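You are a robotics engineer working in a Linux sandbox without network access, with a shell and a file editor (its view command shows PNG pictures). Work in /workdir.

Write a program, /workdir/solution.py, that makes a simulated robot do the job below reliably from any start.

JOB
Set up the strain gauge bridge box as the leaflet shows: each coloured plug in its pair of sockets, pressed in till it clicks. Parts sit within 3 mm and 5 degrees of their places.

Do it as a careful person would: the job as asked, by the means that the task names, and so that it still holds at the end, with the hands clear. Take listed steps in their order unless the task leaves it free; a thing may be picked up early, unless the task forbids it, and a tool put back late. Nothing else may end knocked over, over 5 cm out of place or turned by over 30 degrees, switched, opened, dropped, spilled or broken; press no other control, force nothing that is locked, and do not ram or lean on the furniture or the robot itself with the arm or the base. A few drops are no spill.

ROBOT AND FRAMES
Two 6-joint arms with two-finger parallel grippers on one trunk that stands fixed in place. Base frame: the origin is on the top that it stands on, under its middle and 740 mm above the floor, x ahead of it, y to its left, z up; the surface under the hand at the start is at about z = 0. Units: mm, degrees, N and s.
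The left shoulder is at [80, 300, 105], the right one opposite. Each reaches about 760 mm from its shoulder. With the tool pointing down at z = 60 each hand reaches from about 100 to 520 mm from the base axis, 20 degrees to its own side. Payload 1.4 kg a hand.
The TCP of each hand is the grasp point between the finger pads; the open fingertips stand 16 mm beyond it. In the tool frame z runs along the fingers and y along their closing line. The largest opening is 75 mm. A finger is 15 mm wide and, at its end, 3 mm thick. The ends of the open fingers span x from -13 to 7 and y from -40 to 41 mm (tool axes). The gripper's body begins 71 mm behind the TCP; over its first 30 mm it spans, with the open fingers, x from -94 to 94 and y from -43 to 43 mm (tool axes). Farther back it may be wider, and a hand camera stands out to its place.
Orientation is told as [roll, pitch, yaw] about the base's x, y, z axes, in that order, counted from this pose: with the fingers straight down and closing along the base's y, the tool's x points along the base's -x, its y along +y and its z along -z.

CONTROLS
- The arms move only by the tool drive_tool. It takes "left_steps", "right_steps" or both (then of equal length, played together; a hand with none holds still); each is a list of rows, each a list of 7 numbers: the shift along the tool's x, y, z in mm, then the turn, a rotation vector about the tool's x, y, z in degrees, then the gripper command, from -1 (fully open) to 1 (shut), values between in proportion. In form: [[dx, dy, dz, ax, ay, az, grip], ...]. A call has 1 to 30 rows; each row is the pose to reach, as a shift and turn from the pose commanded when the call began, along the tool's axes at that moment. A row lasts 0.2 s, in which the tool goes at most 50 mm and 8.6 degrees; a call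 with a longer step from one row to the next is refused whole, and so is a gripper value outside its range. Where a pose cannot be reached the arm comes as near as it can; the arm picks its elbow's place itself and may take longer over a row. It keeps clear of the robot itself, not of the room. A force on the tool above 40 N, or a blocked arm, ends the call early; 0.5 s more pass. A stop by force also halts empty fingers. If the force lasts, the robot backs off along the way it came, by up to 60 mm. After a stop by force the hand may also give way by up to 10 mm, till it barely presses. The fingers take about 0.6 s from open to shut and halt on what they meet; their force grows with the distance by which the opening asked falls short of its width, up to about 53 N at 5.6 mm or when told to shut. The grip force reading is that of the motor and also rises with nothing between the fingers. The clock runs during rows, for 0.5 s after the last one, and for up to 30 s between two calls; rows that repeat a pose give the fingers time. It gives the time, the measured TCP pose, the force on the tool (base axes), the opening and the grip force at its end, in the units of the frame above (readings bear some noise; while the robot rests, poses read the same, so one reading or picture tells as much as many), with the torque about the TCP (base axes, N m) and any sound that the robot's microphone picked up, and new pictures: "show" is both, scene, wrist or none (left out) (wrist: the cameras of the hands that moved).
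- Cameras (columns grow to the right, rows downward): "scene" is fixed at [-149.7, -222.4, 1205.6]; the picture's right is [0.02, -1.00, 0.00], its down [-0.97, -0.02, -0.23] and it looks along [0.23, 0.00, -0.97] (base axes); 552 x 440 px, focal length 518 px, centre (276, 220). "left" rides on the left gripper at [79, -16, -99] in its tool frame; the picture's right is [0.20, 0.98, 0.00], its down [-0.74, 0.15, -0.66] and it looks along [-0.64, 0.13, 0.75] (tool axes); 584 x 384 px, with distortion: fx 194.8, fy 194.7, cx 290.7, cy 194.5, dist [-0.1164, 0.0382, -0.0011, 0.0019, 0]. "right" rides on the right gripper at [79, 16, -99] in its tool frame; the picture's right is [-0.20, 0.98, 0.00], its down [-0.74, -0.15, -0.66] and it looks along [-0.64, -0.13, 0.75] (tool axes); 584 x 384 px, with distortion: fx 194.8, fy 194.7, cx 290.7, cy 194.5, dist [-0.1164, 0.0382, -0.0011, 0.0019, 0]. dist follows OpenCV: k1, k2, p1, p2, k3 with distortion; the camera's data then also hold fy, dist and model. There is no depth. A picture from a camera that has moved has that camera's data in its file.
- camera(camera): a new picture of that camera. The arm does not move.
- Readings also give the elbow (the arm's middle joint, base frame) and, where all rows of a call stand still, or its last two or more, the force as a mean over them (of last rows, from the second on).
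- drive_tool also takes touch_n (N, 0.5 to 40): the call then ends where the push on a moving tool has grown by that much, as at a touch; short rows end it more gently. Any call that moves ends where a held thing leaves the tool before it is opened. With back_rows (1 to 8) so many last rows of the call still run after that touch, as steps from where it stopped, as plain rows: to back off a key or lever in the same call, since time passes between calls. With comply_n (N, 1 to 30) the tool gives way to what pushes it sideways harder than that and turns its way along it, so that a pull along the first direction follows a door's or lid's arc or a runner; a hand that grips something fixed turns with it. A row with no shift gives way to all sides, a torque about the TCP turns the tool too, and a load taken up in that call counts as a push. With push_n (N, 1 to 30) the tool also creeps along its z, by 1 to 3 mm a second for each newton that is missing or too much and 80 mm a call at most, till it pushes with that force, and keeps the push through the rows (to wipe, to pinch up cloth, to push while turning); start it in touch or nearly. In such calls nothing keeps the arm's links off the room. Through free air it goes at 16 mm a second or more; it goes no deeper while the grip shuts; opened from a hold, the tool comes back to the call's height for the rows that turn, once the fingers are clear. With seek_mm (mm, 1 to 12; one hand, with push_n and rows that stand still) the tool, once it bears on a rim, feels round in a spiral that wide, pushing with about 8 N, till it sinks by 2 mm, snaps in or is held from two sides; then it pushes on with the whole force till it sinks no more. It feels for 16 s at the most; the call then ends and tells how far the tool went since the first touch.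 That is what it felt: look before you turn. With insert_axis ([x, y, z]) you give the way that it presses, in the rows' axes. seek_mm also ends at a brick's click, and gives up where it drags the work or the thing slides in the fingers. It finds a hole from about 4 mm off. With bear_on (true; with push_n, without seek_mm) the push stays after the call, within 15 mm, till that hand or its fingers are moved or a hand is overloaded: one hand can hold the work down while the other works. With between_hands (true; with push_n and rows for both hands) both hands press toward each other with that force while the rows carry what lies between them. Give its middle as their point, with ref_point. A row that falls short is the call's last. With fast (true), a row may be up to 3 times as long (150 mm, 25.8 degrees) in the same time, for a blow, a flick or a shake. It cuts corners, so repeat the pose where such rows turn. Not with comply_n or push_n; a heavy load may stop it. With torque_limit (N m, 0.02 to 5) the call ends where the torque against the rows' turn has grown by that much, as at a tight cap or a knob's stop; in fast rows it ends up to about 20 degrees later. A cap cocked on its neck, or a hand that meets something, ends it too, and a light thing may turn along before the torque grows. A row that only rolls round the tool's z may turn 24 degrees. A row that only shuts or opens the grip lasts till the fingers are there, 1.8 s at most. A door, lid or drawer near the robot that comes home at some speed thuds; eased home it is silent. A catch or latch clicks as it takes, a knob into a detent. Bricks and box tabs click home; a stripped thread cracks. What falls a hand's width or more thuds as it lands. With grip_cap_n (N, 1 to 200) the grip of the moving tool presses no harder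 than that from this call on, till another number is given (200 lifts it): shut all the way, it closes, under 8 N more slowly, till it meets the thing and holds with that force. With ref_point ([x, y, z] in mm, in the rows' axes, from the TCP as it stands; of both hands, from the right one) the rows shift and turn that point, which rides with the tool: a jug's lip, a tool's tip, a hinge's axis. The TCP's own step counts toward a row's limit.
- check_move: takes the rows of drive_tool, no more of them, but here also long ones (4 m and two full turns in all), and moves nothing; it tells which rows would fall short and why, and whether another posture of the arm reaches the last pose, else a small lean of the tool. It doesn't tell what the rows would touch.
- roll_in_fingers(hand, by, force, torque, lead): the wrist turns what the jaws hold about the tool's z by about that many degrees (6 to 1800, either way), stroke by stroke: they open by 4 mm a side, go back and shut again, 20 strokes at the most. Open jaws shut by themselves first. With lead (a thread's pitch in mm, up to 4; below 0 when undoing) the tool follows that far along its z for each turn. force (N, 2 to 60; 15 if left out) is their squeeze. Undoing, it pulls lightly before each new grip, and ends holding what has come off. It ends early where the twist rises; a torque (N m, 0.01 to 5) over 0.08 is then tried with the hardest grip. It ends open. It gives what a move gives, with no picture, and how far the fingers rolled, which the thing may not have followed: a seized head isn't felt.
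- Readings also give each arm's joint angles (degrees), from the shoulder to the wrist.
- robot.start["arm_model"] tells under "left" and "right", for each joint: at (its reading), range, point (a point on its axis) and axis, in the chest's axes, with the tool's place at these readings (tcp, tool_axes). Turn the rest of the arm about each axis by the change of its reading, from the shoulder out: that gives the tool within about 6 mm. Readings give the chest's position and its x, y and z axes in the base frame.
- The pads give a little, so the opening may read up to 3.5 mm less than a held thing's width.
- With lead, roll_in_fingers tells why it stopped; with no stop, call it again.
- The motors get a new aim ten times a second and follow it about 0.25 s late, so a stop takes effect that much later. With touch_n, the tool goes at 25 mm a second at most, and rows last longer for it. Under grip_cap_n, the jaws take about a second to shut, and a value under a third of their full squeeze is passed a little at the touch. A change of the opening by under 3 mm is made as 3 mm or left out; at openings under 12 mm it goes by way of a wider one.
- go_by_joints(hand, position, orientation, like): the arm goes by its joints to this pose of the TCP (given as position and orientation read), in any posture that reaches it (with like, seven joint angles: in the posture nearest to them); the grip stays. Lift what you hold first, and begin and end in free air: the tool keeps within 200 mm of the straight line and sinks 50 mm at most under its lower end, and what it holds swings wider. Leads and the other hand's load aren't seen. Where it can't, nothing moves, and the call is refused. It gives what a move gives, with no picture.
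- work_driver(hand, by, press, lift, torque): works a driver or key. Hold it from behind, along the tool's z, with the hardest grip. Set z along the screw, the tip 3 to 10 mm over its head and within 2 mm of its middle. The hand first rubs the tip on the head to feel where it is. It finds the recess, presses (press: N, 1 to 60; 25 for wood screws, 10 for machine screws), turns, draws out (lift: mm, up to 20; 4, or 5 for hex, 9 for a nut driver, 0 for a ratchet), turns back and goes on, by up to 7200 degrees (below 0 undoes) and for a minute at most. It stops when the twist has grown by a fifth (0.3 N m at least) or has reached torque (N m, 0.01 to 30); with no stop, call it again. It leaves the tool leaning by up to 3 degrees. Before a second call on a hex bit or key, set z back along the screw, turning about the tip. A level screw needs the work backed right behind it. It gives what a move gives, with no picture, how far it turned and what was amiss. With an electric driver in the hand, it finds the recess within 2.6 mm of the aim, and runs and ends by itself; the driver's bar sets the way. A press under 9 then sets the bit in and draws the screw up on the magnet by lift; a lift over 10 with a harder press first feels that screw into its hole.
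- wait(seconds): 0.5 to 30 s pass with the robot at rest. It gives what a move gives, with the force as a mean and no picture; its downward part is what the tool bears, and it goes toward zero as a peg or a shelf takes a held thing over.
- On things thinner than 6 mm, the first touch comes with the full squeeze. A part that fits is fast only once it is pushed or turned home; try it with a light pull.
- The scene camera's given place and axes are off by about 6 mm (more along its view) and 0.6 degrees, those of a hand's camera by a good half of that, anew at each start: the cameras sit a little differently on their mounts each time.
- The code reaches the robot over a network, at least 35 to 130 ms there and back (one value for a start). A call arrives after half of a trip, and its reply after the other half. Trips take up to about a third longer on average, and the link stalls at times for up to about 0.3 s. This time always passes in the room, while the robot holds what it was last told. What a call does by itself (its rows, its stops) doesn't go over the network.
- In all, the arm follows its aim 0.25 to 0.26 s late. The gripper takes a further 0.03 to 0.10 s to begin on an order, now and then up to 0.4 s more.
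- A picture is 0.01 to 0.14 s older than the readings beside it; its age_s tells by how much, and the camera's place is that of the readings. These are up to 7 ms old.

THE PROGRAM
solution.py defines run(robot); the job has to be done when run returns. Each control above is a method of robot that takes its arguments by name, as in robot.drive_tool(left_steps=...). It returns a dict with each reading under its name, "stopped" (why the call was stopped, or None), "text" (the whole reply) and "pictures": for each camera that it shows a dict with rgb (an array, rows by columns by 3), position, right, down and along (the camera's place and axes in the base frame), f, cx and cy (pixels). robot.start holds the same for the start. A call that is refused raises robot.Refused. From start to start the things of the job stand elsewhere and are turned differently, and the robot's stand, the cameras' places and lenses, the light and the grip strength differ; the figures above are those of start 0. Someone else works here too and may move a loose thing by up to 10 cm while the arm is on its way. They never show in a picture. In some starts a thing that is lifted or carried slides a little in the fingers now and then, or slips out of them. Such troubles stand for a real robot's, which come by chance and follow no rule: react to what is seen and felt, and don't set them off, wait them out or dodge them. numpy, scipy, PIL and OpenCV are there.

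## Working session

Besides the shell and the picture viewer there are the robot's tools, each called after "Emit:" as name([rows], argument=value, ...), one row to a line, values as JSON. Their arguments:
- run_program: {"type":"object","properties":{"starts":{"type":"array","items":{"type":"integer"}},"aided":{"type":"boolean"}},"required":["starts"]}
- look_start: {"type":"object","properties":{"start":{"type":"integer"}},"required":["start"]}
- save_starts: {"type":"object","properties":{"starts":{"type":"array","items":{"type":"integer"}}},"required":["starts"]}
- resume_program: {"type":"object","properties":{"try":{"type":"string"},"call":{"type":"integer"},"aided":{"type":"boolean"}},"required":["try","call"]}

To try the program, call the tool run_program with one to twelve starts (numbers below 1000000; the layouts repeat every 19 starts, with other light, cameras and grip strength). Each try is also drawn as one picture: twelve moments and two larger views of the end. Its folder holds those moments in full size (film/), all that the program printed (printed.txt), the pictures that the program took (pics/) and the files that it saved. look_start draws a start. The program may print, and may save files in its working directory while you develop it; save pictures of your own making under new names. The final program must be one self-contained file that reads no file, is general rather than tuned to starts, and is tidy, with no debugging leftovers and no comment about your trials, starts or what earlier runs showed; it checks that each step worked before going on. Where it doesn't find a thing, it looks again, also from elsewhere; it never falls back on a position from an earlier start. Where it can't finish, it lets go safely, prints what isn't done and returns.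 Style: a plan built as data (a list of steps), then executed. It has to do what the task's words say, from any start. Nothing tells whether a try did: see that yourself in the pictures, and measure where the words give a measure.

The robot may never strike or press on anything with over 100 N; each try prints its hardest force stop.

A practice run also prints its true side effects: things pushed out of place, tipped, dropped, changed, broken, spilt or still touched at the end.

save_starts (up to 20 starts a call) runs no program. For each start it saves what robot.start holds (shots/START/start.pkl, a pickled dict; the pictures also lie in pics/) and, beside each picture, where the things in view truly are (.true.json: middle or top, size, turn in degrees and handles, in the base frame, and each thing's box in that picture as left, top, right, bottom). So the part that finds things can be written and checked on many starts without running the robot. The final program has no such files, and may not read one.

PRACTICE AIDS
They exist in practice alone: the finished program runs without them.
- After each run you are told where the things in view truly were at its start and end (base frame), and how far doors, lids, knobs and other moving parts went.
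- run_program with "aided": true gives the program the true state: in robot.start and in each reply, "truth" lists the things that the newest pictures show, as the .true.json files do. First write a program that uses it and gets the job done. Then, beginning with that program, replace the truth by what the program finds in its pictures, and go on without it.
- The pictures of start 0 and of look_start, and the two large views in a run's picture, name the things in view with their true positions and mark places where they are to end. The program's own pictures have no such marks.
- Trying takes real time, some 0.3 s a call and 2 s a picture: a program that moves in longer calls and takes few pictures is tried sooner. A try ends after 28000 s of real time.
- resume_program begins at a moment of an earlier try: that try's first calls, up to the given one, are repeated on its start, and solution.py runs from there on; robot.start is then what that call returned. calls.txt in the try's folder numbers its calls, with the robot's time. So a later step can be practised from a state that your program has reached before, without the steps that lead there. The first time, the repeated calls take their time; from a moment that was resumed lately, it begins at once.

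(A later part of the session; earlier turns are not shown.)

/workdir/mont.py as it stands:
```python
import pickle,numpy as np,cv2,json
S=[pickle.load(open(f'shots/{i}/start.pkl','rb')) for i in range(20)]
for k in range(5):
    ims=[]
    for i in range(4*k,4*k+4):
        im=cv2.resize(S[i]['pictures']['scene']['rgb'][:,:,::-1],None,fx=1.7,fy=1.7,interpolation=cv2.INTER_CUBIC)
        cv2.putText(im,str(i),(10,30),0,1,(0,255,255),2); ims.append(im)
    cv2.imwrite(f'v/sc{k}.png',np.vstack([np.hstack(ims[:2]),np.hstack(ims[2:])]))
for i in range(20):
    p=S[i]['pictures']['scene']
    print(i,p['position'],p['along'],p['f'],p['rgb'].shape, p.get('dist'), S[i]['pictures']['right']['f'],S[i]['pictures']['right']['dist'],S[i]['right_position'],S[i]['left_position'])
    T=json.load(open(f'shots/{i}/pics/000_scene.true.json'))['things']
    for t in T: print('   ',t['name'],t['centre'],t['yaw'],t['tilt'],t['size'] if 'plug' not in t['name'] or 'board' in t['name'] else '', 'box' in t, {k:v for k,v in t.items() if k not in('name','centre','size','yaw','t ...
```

View /workdir/v/m.png

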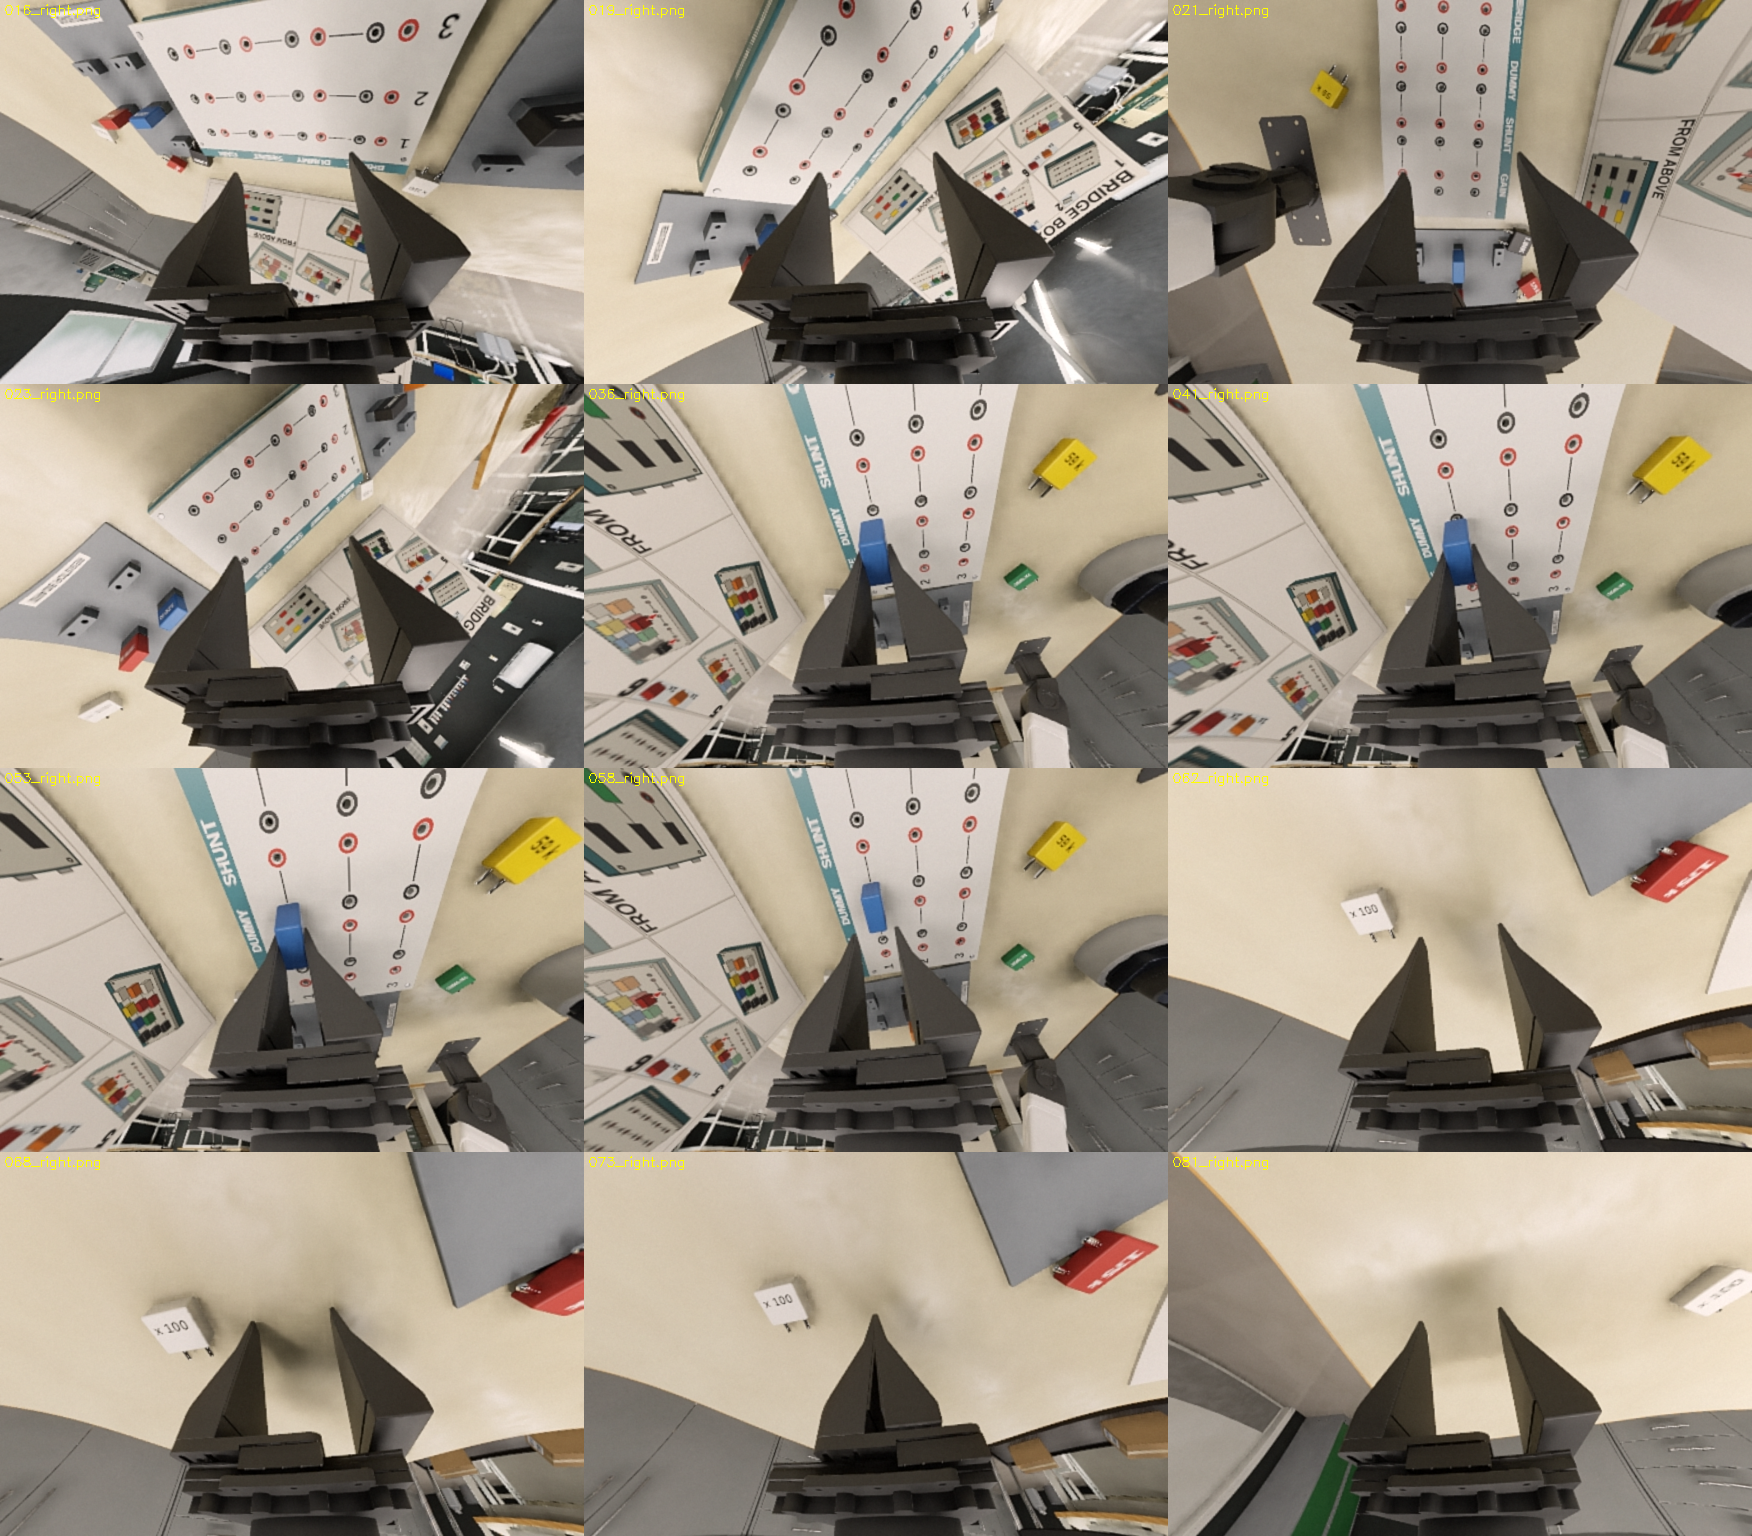

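```bash
cd /workdir && ls && cat build.sh && wc -l src/*.py dev/*.py && cat src/a_geometry.py src/b_things.py src/c_arm.py
```

```text
build.sh
dev
kin0.py
mont.py
pics
runs
shots
solution.py
src
start0
t.py
v
#!/bin/sh
cd /workdir; cat src/*.py > dev/core.py
   82 src/a_geometry.py
   19 src/b_things.py
  191 src/c_arm.py
   79 src/d_view.py
  130 src/e_sockets.py
   30 dev/aid.py
   77 dev/box.py
   32 dev/cal0.py
   17 dev/cam.py
  501 dev/core.py
   56 dev/kin.py
   11 dev/log.py
   13 dev/mont.py
   32 dev/mv.py
 1270 total
"""Sets up the strain gauge bridge box as its leaflet shows.

The arms first calibrate themselves on the printed sockets of the box and map
the table with their hand cameras. Each plug is then brought to its sockets,
if need be by way of a free spot or an empty holder where the grip is changed,
and pressed in till it clicks.

Units are mm, degrees and N. Poses are 4 x 4 matrices in a frame close to the
robot's base frame, in which the table is z = 0.
"""
import itertools
from dataclasses import dataclass

import cv2
import numpy as np
from scipy.optimize import least_squares


class Setback(Exception):
    """A step did not work; it may work after a new look."""


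# ---------------------------------------------------------------- geometry

UP = np.array([0.0, 0.0, 1.0])


def rx(angle):
    c, s = np.cos(np.radians(angle)), np.sin(np.radians(angle))
    return np.array([[1, 0, 0], [0, c, -s], [0, s, c]])


def ry(angle):
    c, s = np.cos(np.radians(angle)), np.sin(np.radians(angle))
    return np.array([[c, 0, s], [0, 1, 0], [-s, 0, c]])


def rz(angle):
    c, s = np.cos(np.radians(angle)), np.sin(np.radians(angle))
    return np.array([[c, -s, 0], [s, c, 0], [0, 0, 1]])


def frame(rotation, position=(0, 0, 0)):
    pose = np.eye(4)
    pose[:3, :3], pose[:3, 3] = rotation, position
    return pose


def shift(x, y, z):
    return frame(np.eye(3), (x, y, z))


def inv(pose):
    return frame(pose[:3, :3].T, -pose[:3, :3].T @ pose[:3, 3])


def apply(pose, points):
    return np.asarray(points, float) @ pose[:3, :3].T + pose[:3, 3]


def twist(vector):
    """The pose made of a shift and a rotation vector."""
    return frame(cv2.Rodrigues(np.radians(vector[3:]))[0], vector[:3])


def untwist(pose):
    turn = cv2.Rodrigues(np.ascontiguousarray(pose[:3, :3]))[0]
    return np.concatenate([pose[:3, 3], np.degrees(turn.ravel())])


def norm(vectors):
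    return np.linalg.norm(vectors, axis=-1)


def heading(vector):
    return np.degrees(np.arctan2(vector[1], vector[0]))


def grid(*axes):
    return np.stack(np.meshgrid(*axes, indexing="ij"), -1).reshape(-1, len(axes)).astype(float)


# ---------------------------------------------------------------- the kit

# A plug's frame: the middle of its body, x across both pins, z away from them.
PLUG_HALF = np.array([17.0, 8.0, 16.0])
PIN_X, PIN_LENGTH = 9.5, 14.0
PIN_TIP = np.array([0, 0, -PLUG_HALF[2] - PIN_LENGTH])

# Box, boards and leaflet: on the table under the middle, y away from the reader.
BOX_TOP = 48.0
ROWS = {1: 34.0, 2: -8.0, 3: -50.0}
COLUMNS = {"bridge": -84.0, "dummy": -28.0, "shunt": 28.0, "gain": 84.0}
SOCKETS = np.array([[x + side * PIN_X, y, BOX_TOP]
                    for y in ROWS.values() for x in COLUMNS.values() for side in (-1, 1)])
BOARD_HALF = np.array([75.0, 105.0, 3.0])
HOLDER_HALF = np.array([16.0, 6.0, 8.0])
HOLDER_TOP = 22.0
HOLDERS = [(x, y) for y in (-58.0, 2.0, 62.0) for x in (-36.0, 36.0)]


# ---------------------------------------------------------------- the arms

UPPER_ARM, FOREARM, WRIST = 264.0, (245.0, 60.0), 74.0
WRIST_TO_TCP = np.array([44.04, 0.0, 166.3])
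TOOL_DOWN = np.diag([-1.0, 1.0, -1.0])
FULL_OPENING = 75.0
JOINT_STIFFNESS = np.array([80.0, 80, 80, 10, 10, 10])
LINK_MASS = np.array([1.4, 1.0, 0.45, 0.4, 0.7])
GEAR_PLAY = np.array([0.14, 0.01, 0.01, 0.02, 0.05, 0.05])
SAG_PER_NM = np.array([0.0, 0.04, 0.1, 0.25, 0.5, 0.0])


class Arm:
    """One arm: its kinematics, their errors as calibrated, and its motion."""

    def __init__(self, robot, side):
        self.robot, self.side = robot, side
        self.sign = 1.0 if side == "left" else -1.0
        self.foot = np.array([60.0, 300.0 * self.sign, 0.0])
        self.limits = np.delete(robot.start["arm_model"][side]["range"], 2, axis=0)
        self.reply = robot.start
        self.joints = self.command = self.inverse(self.read_pose())
        self.travel_sense = np.zeros(6)
        self.opening = FULL_OPENING
        self.given_mount = inv(self.read_pose()) @ camera_pose(robot.start["pictures"][side])
        self.set_errors(np.zeros(18))

    def set_errors(self, errors):
        """Joint offsets, then the errors of the camera's mount and of the arm's foot."""
        self.errors = errors
        self.mount = self.given_mount @ twist(errors[6:12])
        self.stand = shift(*self.foot) @ twist(errors[12:]) @ shift(*-self.foot)

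    def chain(self, q):
        """The tool's pose, and a point and the axis of each joint, of a faultless arm."""
        s = self.sign
        turn = rz(-s * q[0])
        across = turn[:, 1]
        base = self.foot + 105 * UP
        shoulder = base + 20 * turn[:, 0]
        elbow = shoulder + turn @ ry(q[1])[:, 2] * UPPER_ARM
        knuckle = elbow + turn @ ry(q[1] + q[2] - 90) @ [FOREARM[0], 0, FOREARM[1]]
        turn = turn @ ry(q[1] + q[2] + q[3] - 180)
        wrist = knuckle - WRIST * turn[:, 2]
        hand = turn @ rx(s * (q[4] - 90))
        tool = hand @ rz(s * q[5]) @ TOOL_DOWN
        return (frame(tool, wrist + tool @ WRIST_TO_TCP),
                np.array([base, shoulder, elbow, knuckle, wrist, wrist]),
                np.array([-s * UP, across, across, across, s * turn[:, 0], s * hand[:, 2]]))

    def inverse(self, pose):
        """The joints that bring a faultless arm to a pose, or None."""
        wrist = pose[:3, 3] - pose[:3, :3] @ WRIST_TO_TCP - self.foot - 105 * UP
        azimuth = heading(wrist)
        hand = rz(-azimuth) @ pose[:3, :3] @ TOOL_DOWN
        pitch = np.arctan2(hand[0, 2], hand[2, 2])
        yaw = np.arcsin(np.clip(-hand[1, 2], -1, 1))
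        roll = np.arctan2(hand[1, 0], hand[1, 1])
        out = np.hypot(wrist[0], wrist[1]) - 20 + WRIST * np.sin(pitch)
        height = wrist[2] + WRIST * np.cos(pitch)
        forearm = np.hypot(*FOREARM)
        cosine = (out ** 2 + height ** 2 - UPPER_ARM ** 2 - forearm ** 2) / (2 * UPPER_ARM * forearm)
        if abs(cosine) > 1:
            return None
        bend = np.arccos(cosine)
        shoulder = np.arctan2(out, height) - np.arctan2(forearm * np.sin(bend), UPPER_ARM + forearm * cosine)
        elbow = bend + np.arctan2(FOREARM[1], FOREARM[0])
        knuckle = (pitch - shoulder - elbow) % (2 * np.pi) - np.pi
        angles = [shoulder, elbow, knuckle, np.pi / 2 + self.sign * yaw, self.sign * roll]
        return np.array([-self.sign * azimuth, *np.degrees(angles)])

    def deviation(self, q):
        """How far the links stand from their motors: offsets, and sag under their weight."""
        tool, points, axes = self.chain(q)
        middles = np.array([points[1:3].mean(0), points[2:4].mean(0), points[3], points[4],
                            apply(tool, [-34, 0, -100])])
        carried = np.triu(np.ones((6, 5)), -1) * LINK_MASS * 9.81e-3
        lever = carried @ middles - carried.sum(1)[:, None] * points
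        return self.errors[:6] + SAG_PER_NM * (lever[:, 0] * axes[:, 1] - lever[:, 1] * axes[:, 0])

    def tool_at(self, q, sense=0.0):
        return self.stand @ self.chain(q + self.deviation(q) - GEAR_PLAY * sense)[0]

    def solve(self, pose, spare=5.0):
        """The motor angles for a true pose of the tool, or None if it is out of reach."""
        links = self.inverse(inv(self.stand) @ pose)
        if links is None or links[2] < 20 + 2 * spare:
            return None
        q = links - self.deviation(links - self.errors[:6])
        low, high = np.minimum(q, links), np.maximum(q, links)
        return q if (low > self.limits[:, 0] + spare).all() and (high < self.limits[:, 1] - spare).all() else None

    @property
    def tool(self):
        return self.tool_at(self.joints, self.travel_sense)

    def read(self, name):
        return self.reply[f"{self.side}_{name}"]

    def read_pose(self):
        roll, pitch, yaw = self.read("orientation")
        return frame(rz(yaw) @ ry(pitch) @ rx(roll) @ TOOL_DOWN, self.read("position"))

    def take_reply(self, reply):
        self.reply = reply
        joints = self.inverse(self.read_pose())
        if joints is None:
            joints = np.delete(self.read("joint angles"), 2)
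        self.travel_sense = np.clip(self.travel_sense + (joints - self.joints) / 0.2, -1, 1)
        self.joints = joints

    def rows_to(self, path, pace):
        """Cuts a path of joint angles into rows of at most `pace` mm."""
        rows, start = [], self.command
        for goal in path:
            count = 1
            while True:
                part = np.linspace(start, goal, count + 1)
                poses = [self.chain(q)[0] for q in part]
                steps = np.array([untwist(inv(a) @ b) for a, b in zip(poses, poses[1:])])
                excess = max(norm(steps[:, :3]).max() / pace, norm(steps[:, 3:]).max() / min(8.0, pace))
                if excess <= 1:
                    break
                count = int(count * excess) + 1
            rows += list(part[1:])
            start = goal
        return rows

    def drive(self, path, pace=40.0, **options):
        """Follows a path of joint angles; raises Setback if the call ends short of it."""
        rows = self.rows_to(path, pace)
        grip = float(1 - 2 * self.opening / FULL_OPENING)
        for first in range(0, len(rows), 20):
            part = rows[first:first + 20]
            origin = inv(self.chain(self.command)[0])
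            steps = [untwist(origin @ self.chain(q)[0]).tolist() + [grip] for q in part]
            self.take_reply(self.robot.drive_tool(**{f"{self.side}_steps": steps}, **options))
            self.command = part[-1]
            short = [text for key, text in self.reply.items() if "out of reach" in key]
            if self.reply["stopped"] or short:
                reason = self.reply["stopped"] or short[0]
                self.rest_here()
                raise Setback(f"the {self.side} arm stopped: {reason}")

    def rest_here(self):
        """Makes the present pose the commanded one."""
        self.command = self.joints
        try:
            self.take_reply(self.robot.go_by_joints(
                hand=self.side, position=self.read("position"), orientation=self.read("orientation"),
                like=self.read("joint angles")))
        except self.robot.Refused:
            pass

    def straight(self, goal, pace=12.0, trim=0.0, **options):
        """Moves the tool along a line; `trim` is added to the motors' aim."""
        start = self.tool_at(self.command - trim)
        move = untwist(inv(start) @ goal)
        count = int(norm(move[:3]) / pace) + 1
        path = [self.solve(start @ twist(move * (i + 1) / count), spare=0.5) for i in range(count)]
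        if any(q is None for q in path):
            raise Setback(f"the {self.side} arm cannot follow a straight line there")
        self.drive([q + trim for q in path], pace * 1.2, **options)

    def settle(self, goal, within, tries=5):
        """Makes up for the joints' friction till the tool is at the goal; gives the trim."""
        aim = self.solve(goal, spare=0.5)
        if aim is None:
            raise Setback(f"the {self.side} arm cannot reach there")
        for _ in range(tries):
            if norm(self.tool[:3, 3] - goal[:3, 3]) < within:
                break
            lag = aim + GEAR_PLAY * self.travel_sense - self.joints
            self.drive([aim + np.clip(self.command + 0.9 * lag - aim, -1.2, 1.2)])
        return self.command - aim

    def strain(self, force, point):
        """How far the motors must aim beyond the joints to exert a force at a point."""
        _, points, axes = self.chain(self.joints + self.errors[:6])
        torques = (np.cross(apply(inv(self.stand), point) - points, force) * axes).sum(1) / 1000
        return np.degrees(torques / JOINT_STIFFNESS)

    def grip(self, opening, **options):
        self.opening = opening
        self.drive([self.command], **options)

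    def look(self):
        picture = self.robot.camera(camera=self.side)["pictures"][self.side]
        return View(picture, self.tool @ self.mount, self.tool, self.read("opening"))
```

```bash
cd /workdir && cat src/d_view.py src/e_sockets.py
```

```text
# ---------------------------------------------------------------- pictures

def camera_pose(picture):
    left, _, right = np.linalg.svd(np.array([picture["right"], picture["down"], picture["along"]]).T)
    return frame(left @ right, picture["position"])


def hand_solids(opening):
    """The corners of the convex parts of a hand, in its tool frame."""
    levels = [(15.5, -7, 6, 0, 3), (-5, -19, 8, 0, 8), (-33, -42, 11, 1, 21), (-56, -76, 14, 2, 25)]
    solids = []
    for side in (-1, 1):
        rings = [grid((back, front), (side * (opening / 2 + inner), side * (opening / 2 + outer)), [z])
                 for z, back, front, inner, outer in levels]
        solids += [np.vstack(pair) for pair in zip(rings, rings[1:])]
        solids.append(grid((-100, 14), (side * (opening / 2 + 2), side * (opening / 2 + 25)), (-54, -66)))
    return solids + [grid((-100, 8), (-46, 46), (-56, -90)), grid((-75, -13), (-31, 31), (-90, -135))]


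class View:
    """A picture with the camera's pose; the hand that carries the camera is masked out."""

    def __init__(self, picture, pose, tool=None, opening=0.0):
        self.rgb = np.asarray(picture["rgb"], np.float32)
        self.pose = pose
        self.focal = np.array([picture["f"], picture.get("fy", picture["f"])])
        self.centre = np.array([picture["cx"], picture["cy"]]) - 0.5
        self.dist = np.array(picture.get("dist", np.zeros(5)), float)
        self.free = np.ones(self.rgb.shape[:2], np.uint8)
        if tool is not None:
            for solid in hand_solids(opening):
                self.cover(self.free, apply(tool, solid))

    def cover(self, mask, corners):
        """Blanks a convex solid in a mask of this picture."""
        pixels, ahead = self.project(corners, widest=4.0)
        if ahead.sum() > 2:
            hull = cv2.convexHull(np.round(pixels[ahead]).astype(np.int32))
            cv2.fillConvexPoly(mask, hull, 0)
            cv2.polylines(mask, [hull], True, 0, 3)

    def project(self, points, pose=None, widest=2.2):
        """The pixels of points, and whether they lie ahead of the lens."""
        pose = self.pose if pose is None else pose
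        local = (np.asarray(points, float) - pose[:3, 3]) @ pose[:3, :3]
        depth = np.maximum(local[..., 2], 1.0)
        x, y = local[..., 0] / depth, local[..., 1] / depth
        ahead = (depth > 10) & (x * x + y * y < widest ** 2)
        r = np.minimum(x * x + y * y, 5.0)
        k1, k2, p1, p2, k3 = self.dist
        scale = 1 + r * (k1 + r * (k2 + r * k3)) + 2 * (p1 * y + p2 * x) * ahead
        return np.stack([x * scale + p2 * r, y * scale + p1 * r], -1) * self.focal + self.centre, ahead

    def on_level(self, pixels, height, pose=None):
        """Where the rays of pixels meet a level plane."""
        pose = self.pose if pose is None else pose
        bent = ((pixels - self.centre) / self.focal).reshape(-1, 1, 2)
        flat = cv2.undistortPointsIter(bent, np.eye(3), self.dist, None, None, (3, 30, 1e-6))[:, 0]
        rays = np.c_[flat, np.ones(len(flat))] @ pose[:3, :3].T
        points = pose[:3, 3] + rays * ((height - pose[2, 3]) / np.minimum(rays[:, 2:], -1e-3))
        return points.reshape(*np.shape(pixels)[:-1], 3)

    def plan(self, pose, half, step):
        """The picture laid onto the xy plane of a pose: colours, where they are valid, and places."""
        xs, ys = (np.arange(-h, h + step / 2, step) for h in half)
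        places = apply(pose, grid(xs, ys, [0])).reshape(len(xs), len(ys), 3)
        pixels, ahead = self.project(places)
        return sample(self.rgb, pixels), ahead & (sample(self.free, pixels) > 0), places


def sample(image, pixels):
    """An image's values at any array of pixels; zero outside it."""
    flat = pixels.reshape(-1, 2).astype(np.float32)
    padded = np.zeros((-(-len(flat) // 256) * 256 or 256, 2), np.float32)
    padded[:len(flat)] = np.clip(flat, -9, 9999)
    values = cv2.remap(image, padded.reshape(-1, 256, 2), None, cv2.INTER_LINEAR)
    return values.reshape(len(padded), -1)[:len(flat)].reshape(pixels.shape[:-1] + image.shape[2:])


# ---------------------------------------------------------------- the sockets

def socket_shade(radius):
    """Brightness round a socket's middle: hole, metal bush, printed ring, panel."""
    return np.interp(radius, [1.8, 2.2, 3.6, 4.0, 5.4, 5.8], [40, 160, 160, 55, 55, 200]).astype(np.float32)


def resect(view, camera, points, pixels):
    """The camera pose that shows points at pixels, its covariance and the points' misses."""
    def misses(move):
        return np.r_[(view.project(points, camera @ twist(move))[0] - pixels).ravel() / 0.15, move / 30]

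    fit = least_squares(misses, np.zeros(6), loss="soft_l1", f_scale=2.0)
    return camera @ twist(fit.x), np.linalg.inv(fit.jac.T @ fit.jac), 0.15 * norm(fit.fun[:-6].reshape(-1, 2))


def measure_sockets(view, camera, reach):
    """Numbers and exact pixels of the sockets that show near where a camera (box frame) expects them."""
    numbers, found = [], []
    rim = np.array([rz(a)[:, 0] for a in range(0, 360, 30)]) * 7
    for number, socket in enumerate(SOCKETS):
        outline, ahead = view.project(socket + rim, camera)
        (x0, y0), (x1, y1) = np.floor(outline.min(0)).astype(int), np.ceil(outline.max(0)).astype(int) + 1
        height, width = view.free.shape
        if (not ahead.all() or min(x0, y0, width - x1, height - y1) < reach
                or cv2.contourArea(outline.astype(np.float32)) < 35 or view.free[y0:y1, x0:x1].mean() < 0.9):
            continue
        fine = np.stack(np.meshgrid(np.arange(x0 * 3, x1 * 3), np.arange(y0 * 3, y1 * 3)), -1) / 3 - 1 / 3
        model = socket_shade(norm(view.on_level(fine, BOX_TOP, camera) - socket))
        model = cv2.GaussianBlur(cv2.resize(model, (x1 - x0, y1 - y0), interpolation=cv2.INTER_AREA), (0, 0), 0.7)
        patch = np.ascontiguousarray(view.rgb[y0 - reach:y1 + reach, x0 - reach:x1 + reach, 1])
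        match = cv2.matchTemplate(patch, model, cv2.TM_CCOEFF_NORMED)
        _, best, _, (x, y) = cv2.minMaxLoc(match)
        if best > 0.75 and 0 < min(x, y) and max(x, y) < 2 * reach:
            before, after = match[[y, y - 1], [x - 1, x]], match[[y, y + 1], [x + 1, x]]
            peak = np.array([x, y]) - reach + 0.5 * (before - after) / (before + after - 2 * best - 1e-9)
            numbers.append(number)
            found.append(view.project(socket, camera)[0] + peak)
    return np.array(numbers, int), np.array(found).reshape(-1, 2)


def find_rings(view, around, half):
    """Places, at the height of the box's top, of whatever looks like a socket, and how red it is."""
    colours, valid, places = view.plan(around @ shift(0, 0, BOX_TOP), half, 0.8)
    model = cv2.GaussianBlur(socket_shade(np.hypot(*np.mgrid[-11:12, -11:12]) * 0.8), (0, 0), 1.6)
    green = cv2.GaussianBlur(colours[..., 1], (0, 0), 1.0)
    match = cv2.matchTemplate(np.pad(green, 11, mode="edge"), model, cv2.TM_CCOEFF_NORMED)
    darker = cv2.blur(green, (11, 11)) < 0.93 * cv2.blur(green, (25, 25))
    match *= darker & (cv2.erode(valid.astype(np.uint8), np.ones((13, 13))) > 0)
    peaks = np.argwhere((match > 0.6) & (match == cv2.dilate(match, np.ones((15, 15)))))
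    peaks = tuple(peaks[np.argsort(-match[tuple(peaks.T)])[:120]].T)
    tint = cv2.blur(colours, (13, 13))[peaks] + 1
    return places[peaks], np.log(tint[:, 0] / tint[:, 1])


def match_socket_grid(rings, redness):
    """The best assignment of rings to sockets that spans the whole grid: socket and ring numbers."""
    spots, model = rings[:, :2] @ [1, 1j], SOCKETS[:, :2] @ [1, 1j]
    terms = np.c_[np.ones(len(model)), SOCKETS[:, :2], SOCKETS[:, :1] * SOCKETS[:, :2] / 100]
    gaps = spots[None] - spots[:, None]
    best = None
    for red, black in np.argwhere((abs(abs(gaps) / (2 * PIN_X) - 1) < 0.3) & (redness[:, None] > redness + 0.08)):
        along = gaps[red, black] / (2 * PIN_X)
        for first in range(0, len(model), 2):
            guess = rigid = spots[red] + (model - model[first]) * along
            for radius, slack in ((60, 9), (100, 7), (150, 6), (250, 5), (250, 3)):
                distance = abs(guess[:, None] - spots)
                hit = (distance.min(1) < slack) & (abs(model - model[first]) < radius)
                if hit.sum() < 4:
                    break
                nearest = distance.argmin(1)[hit]
                used = terms[hit]
                guess = rigid + terms @ np.linalg.solve(used.T @ used + np.diag([0, 30, 30, 300, 300]),
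                                                        used.T @ (spots[nearest] - rigid[hit]))
            else:
                spans = np.ptp(SOCKETS[hit], axis=0)
                if hit.sum() >= 13 and spans[0] > 140 and spans[1] > 80 and (best is None or hit.sum() > len(best[0])):
                    best = np.flatnonzero(hit), nearest
    return best


def sight_box(view, around, half):
    """The camera's pose in the frame of the still empty box and its covariance, or None."""
    rings, redness = find_rings(view, around, half)
    match = match_socket_grid(rings, redness)
    if match is None:
        return None
    sockets, rings = SOCKETS[match[0]], rings[match[1]]
    turn = rz(np.angle(np.vdot((sockets - sockets.mean(0))[:, :2] @ [1, 1j], rings[:, :2] @ [1, 1j]), deg=True))
    box = frame(turn, rings.mean(0) - turn @ sockets.mean(0))
    camera = resect(view, inv(box) @ view.pose, sockets, view.project(rings)[0])[0]
    for reach in (3, 2):
        numbers, pixels = measure_sockets(view, camera, reach)
        if len(numbers) < 10:
            return None
        camera, covariance, misses = resect(view, camera, SOCKETS[numbers], pixels)
    return (camera, covariance) if np.median(misses) < 0.4 else None


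@dataclass
class Sighting:
    """The box as one hand camera saw it from one posture."""
    joints: np.ndarray
    sense: np.ndarray
    camera: np.ndarray
    covariance: np.ndarray


ERROR_SPREAD = np.array([0.1, 0.7, 1.0, 3, 3, 3, 4, 4, 4, 0.3, 0.3, 0.3, 10, 4, 4, 0.3, 1.0, 1.0])
ARM_NOISE = np.diag([0.4, 0.4, 0.4, 0.08, 0.08, 0.08]) ** 2


def fit_arm_errors(arm, sightings, box, box_known):
    """Calibrates an arm; gives the box's pose and how badly each sighting fits."""
    weights = [np.linalg.cholesky(np.linalg.inv(s.covariance + ARM_NOISE)).T for s in sightings]

    def moved_box(values):
        return box @ frame(rz(values[20]), (values[18], values[19], 0))

    def misses(values):
        arm.set_errors(values[:18])
        place = moved_box(values)
        rows = [w @ untwist(inv(place @ s.camera) @ arm.tool_at(s.joints, s.sense) @ arm.mount)
                for w, s in zip(weights, sightings)]
        return np.concatenate(rows + [values[:18] / ERROR_SPREAD, values[18:] / (0.01 if box_known else 100)])

    fit = least_squares(misses, np.r_[arm.errors, 0, 0, 0], method="lm")
    return moved_box(fit.x), norm(misses(fit.x)[:-21].reshape(-1, 6))
```

```bash
cd /workdir && cat dev/aid.py dev/log.py solution.py dev/mont.py
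```

```text
from core import *
import core,pickle
from log import Log
np.set_printoptions(precision=2,suppress=True,linewidth=200)
def tpose(t):
    R=rz(t['yaw'])@rx(t['tilt'])
    if t['name'].endswith('plug'): return frame(R,np.array(t['centre'])+7*R[:,2])
    return frame(R,[*t['centre'][:2],0])
def tbox(truth): return tpose([t for t in truth if t['name']=='bridge box'][0])
_look=Arm.look
def look(self):
    v=_look(self)
    if hasattr(self.robot,'L'): self.robot.L[-1][2]['view']=dict(side=self.side,pose=v.pose,tool=self.tool,opening=self.read('opening'),joints=self.joints,errors=self.errors.copy())
    return v
Arm.look=look
def load(run): return pickle.load(open(f'/workdir/runs/{run}/log.pkl','rb'))
def mkview(r):
    d=r['view'];return View(r['pictures'][d['side']],d['pose'],d['tool'],d['opening'])
HOME=np.array([-20,-10,90,75,90,0.])
def calib(r,arm,box):
    S=[];az=heading(box[:3,3]-arm.foot)
    for roll,lean,dist,tilt in ((0,0,260,15),(-50,-20,220,10),(-105,-25,230,10),(-95,0,190,30),(-20,20,190,25),(20,-20,200,0),(60,0,180,35),(105,25,230,10),(50,25,260,20)):
        for t in range(tilt,70,5):
            R=rz(az)@ry(-t)@rx(lean)@TOOL_DOWN@rz(roll);d=R@[-.3,.1*arm.sign,.95]
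            M=frame(R,box[:3,3]+48*UP-d*dist-R@arm.mount[:3,3]);M[2,3]=max(M[2,3],120);q=arm.solve(M)
            if q is not None:break
        else: continue
        arm.drive([q,q]);v=arm.look();x=sight_box(v,box,(190,140))
        if x: S.append(Sighting(arm.joints,arm.travel_sense,*x))
    b,m=fit_arm_errors(arm,S,box,True);r.say('cal',arm.side,len(S),m,arm.errors)
import pickle,time,cv2,numpy as np
class Log:
    """Wraps the robot and keeps every call and reply."""
    def __init__(s,robot): s.r=robot;s.start=robot.start;s.Refused=robot.Refused;s.L=[('start',{},robot.start)];s.tag='';s.f=open('trace.txt','w');s.time=0;s.truth=robot.start.get('truth')
    def __getattr__(s,n):
        f=getattr(s.r,n)
        def g(**k):
            t=time.time();r=f(**k);r2=dict(r);r2['real']=time.time()-t;r2['tag']=s.tag;s.L.append((n,k,r2));s.time=r.get('time',s.time);s.truth=r.get('truth',s.truth);return r
        return g
    def say(s,*a): print(f'[{len(s.L)-1} {s.time:.0f}s]',*a,file=s.f,flush=True)
    def save(s): pickle.dump(s.L,open('log.pkl','wb'))
import sys;sys.path.insert(0,'/workdir/dev')
from aid import *
def run(robot):
    r=Log(robot)
    try: body(r)
    finally: r.save()
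def body(r):
    a=Arm(r,'right');a.rest_here();B=tbox(r.truth);T0=r.truth
    a.drive([a.command+[0,-15,5,0,0,0]]);calib(r,a,B)
    def rep(t,M): r.say(t,(a.tool-M)[:3,3].round(1),untwist(inv(M)@a.tool)[3:].round(1),'F',a.read('contact_force'),a.read('opening'),[(k,v) for k,v in a.reply.items() if not k.startswith(('left','right','chest')) and k not in('stopped','text','time','truth','pictures')] or '')
    def tr(n,near):
        r.camera(camera='scene');a.look();r.say([(t['centre'],t['yaw'],t['tilt']) for t in r.truth if t['name'].startswith(n) and norm(t['centre']-near[:3,3])<80 or t['name']=='bridge box'])
    def ins(P,G,n):
        S=P@G;a.drive([a.solve(shift(0,0,40)@S)]);a.look();a.straight(shift(0,0,19)@S);t=a.settle(shift(0,0,19)@S,.7);rep('hover',S);tr(n,S)
        a.straight(shift(0,0,10)@S,pace=3,trim=t);rep('z10',S)
        for F in (4,8,12,16,20,24,28,32):
            h=min(a.tool[2,3]-S[2,3],10)
            a.drive([a.solve(shift(0,0,h)@S)+a.strain(-F*UP,P[:3,3])],pace=6);rep(f' F{F}',S)
            if 'click' in a.reply['text']:break
        tr(n,S)
        a.drive([a.joints],pace=10);rep('relax',S);a.grip(a.read('opening')+10);rep('open',S);a.straight(shift(0,0,50)@S);tr(n,S)
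    P=tpose([t for t in T0 if t['name'].startswith('blue')][0])
    G=frame(TOOL_DOWN@rz(180),(0,0,14));M=P@G
    a.opening=36;a.drive([a.solve(shift(0,0,60)@M)]);a.straight(M);a.settle(M,.6);a.grip(0);a.straight(shift(0,0,60)@M)
    ins(B@shift(-28,34,64),G,'blue')
    P=tpose([t for t in T0 if t['name'].startswith('white') and t['centre'][1]<-500][0])
    N=lambda th,flip:frame(rx(-th)@TOOL_DOWN@rz(90 if not flip else -90))@shift(0,0,-9.5)
    a.drive([a.solve(frame(TOOL_DOWN,(250,-300,150)))])
    Q=frame(rz(180)@rx(90),(60,-630,8))
    G=[g for g in(N(90,0),N(90,1)) if a.solve(P@g) is not None and a.solve(Q@g) is not None][0];M=P@G
    a.opening=50;a.drive([a.solve(shift(0,0,50)@M,1)+[0,-10,0,0,0,0],a.solve(shift(0,0,40)@M,1)]);a.look();a.straight(M);a.settle(M,1);rep('at',M);a.look();a.grip(0);rep('grip',M)
    a.straight(shift(0,0,40)@M);tr('white',M);M=Q@G;a.drive([a.solve(shift(0,0,40)@M)]);a.straight(M);a.settle(M,1,2);rep('put',M);a.grip(50);a.straight(shift(0,0,50)@M);tr('white',M)
    G=frame(rx(-45)@TOOL_DOWN@rz(90))@shift(0,0,-12.5);M=Q@G;r.say(M@a.mount[:,3])
    a.drive([a.solve(shift(0,0,40)@M)]);a.look();a.straight(shift(0,0,4)@M);a.settle(M,.7);rep('at',M);a.look();a.grip(0);rep('grip',M);a.look()
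    a.straight(shift(0,0,130)@M,30);tr('white',a.tool);r.say((a.tool@inv(G))[:3,3])
    ins(B@frame(rz(180),(84,34,64)),G,'white')
import sys,cv2,numpy as np
def mont(ims,out,cols=3,sc=1.0,labels=None):
    o=[]
    for i,im in enumerate(ims):
        im=cv2.resize(im,None,fx=sc,fy=sc,interpolation=cv2.INTER_CUBIC if sc>=1 else cv2.INTER_AREA).copy()
        cv2.putText(im,str(labels[i] if labels else i),(4,14),0,.45,(0,255,255),1);o.append(im)
    h=max(i.shape[0] for i in o);w=max(i.shape[1] for i in o)
    o=[cv2.copyMakeBorder(i,0,h-i.shape[0],0,w-i.shape[1],0) for i in o]
    cols=min(cols,len(o))
    while len(o)%cols:o.append(o[0]*0)
    cv2.imwrite(out,np.vstack([np.hstack(o[i:i+cols]) for i in range(0,len(o),cols)]))
if __name__=='__main__':
    f=sys.argv[3:];mont([cv2.imread(x) for x in f],'/workdir/v/m.png',int(sys.argv[1]),float(sys.argv[2]),[x.split('/')[-1] for x in f])
```

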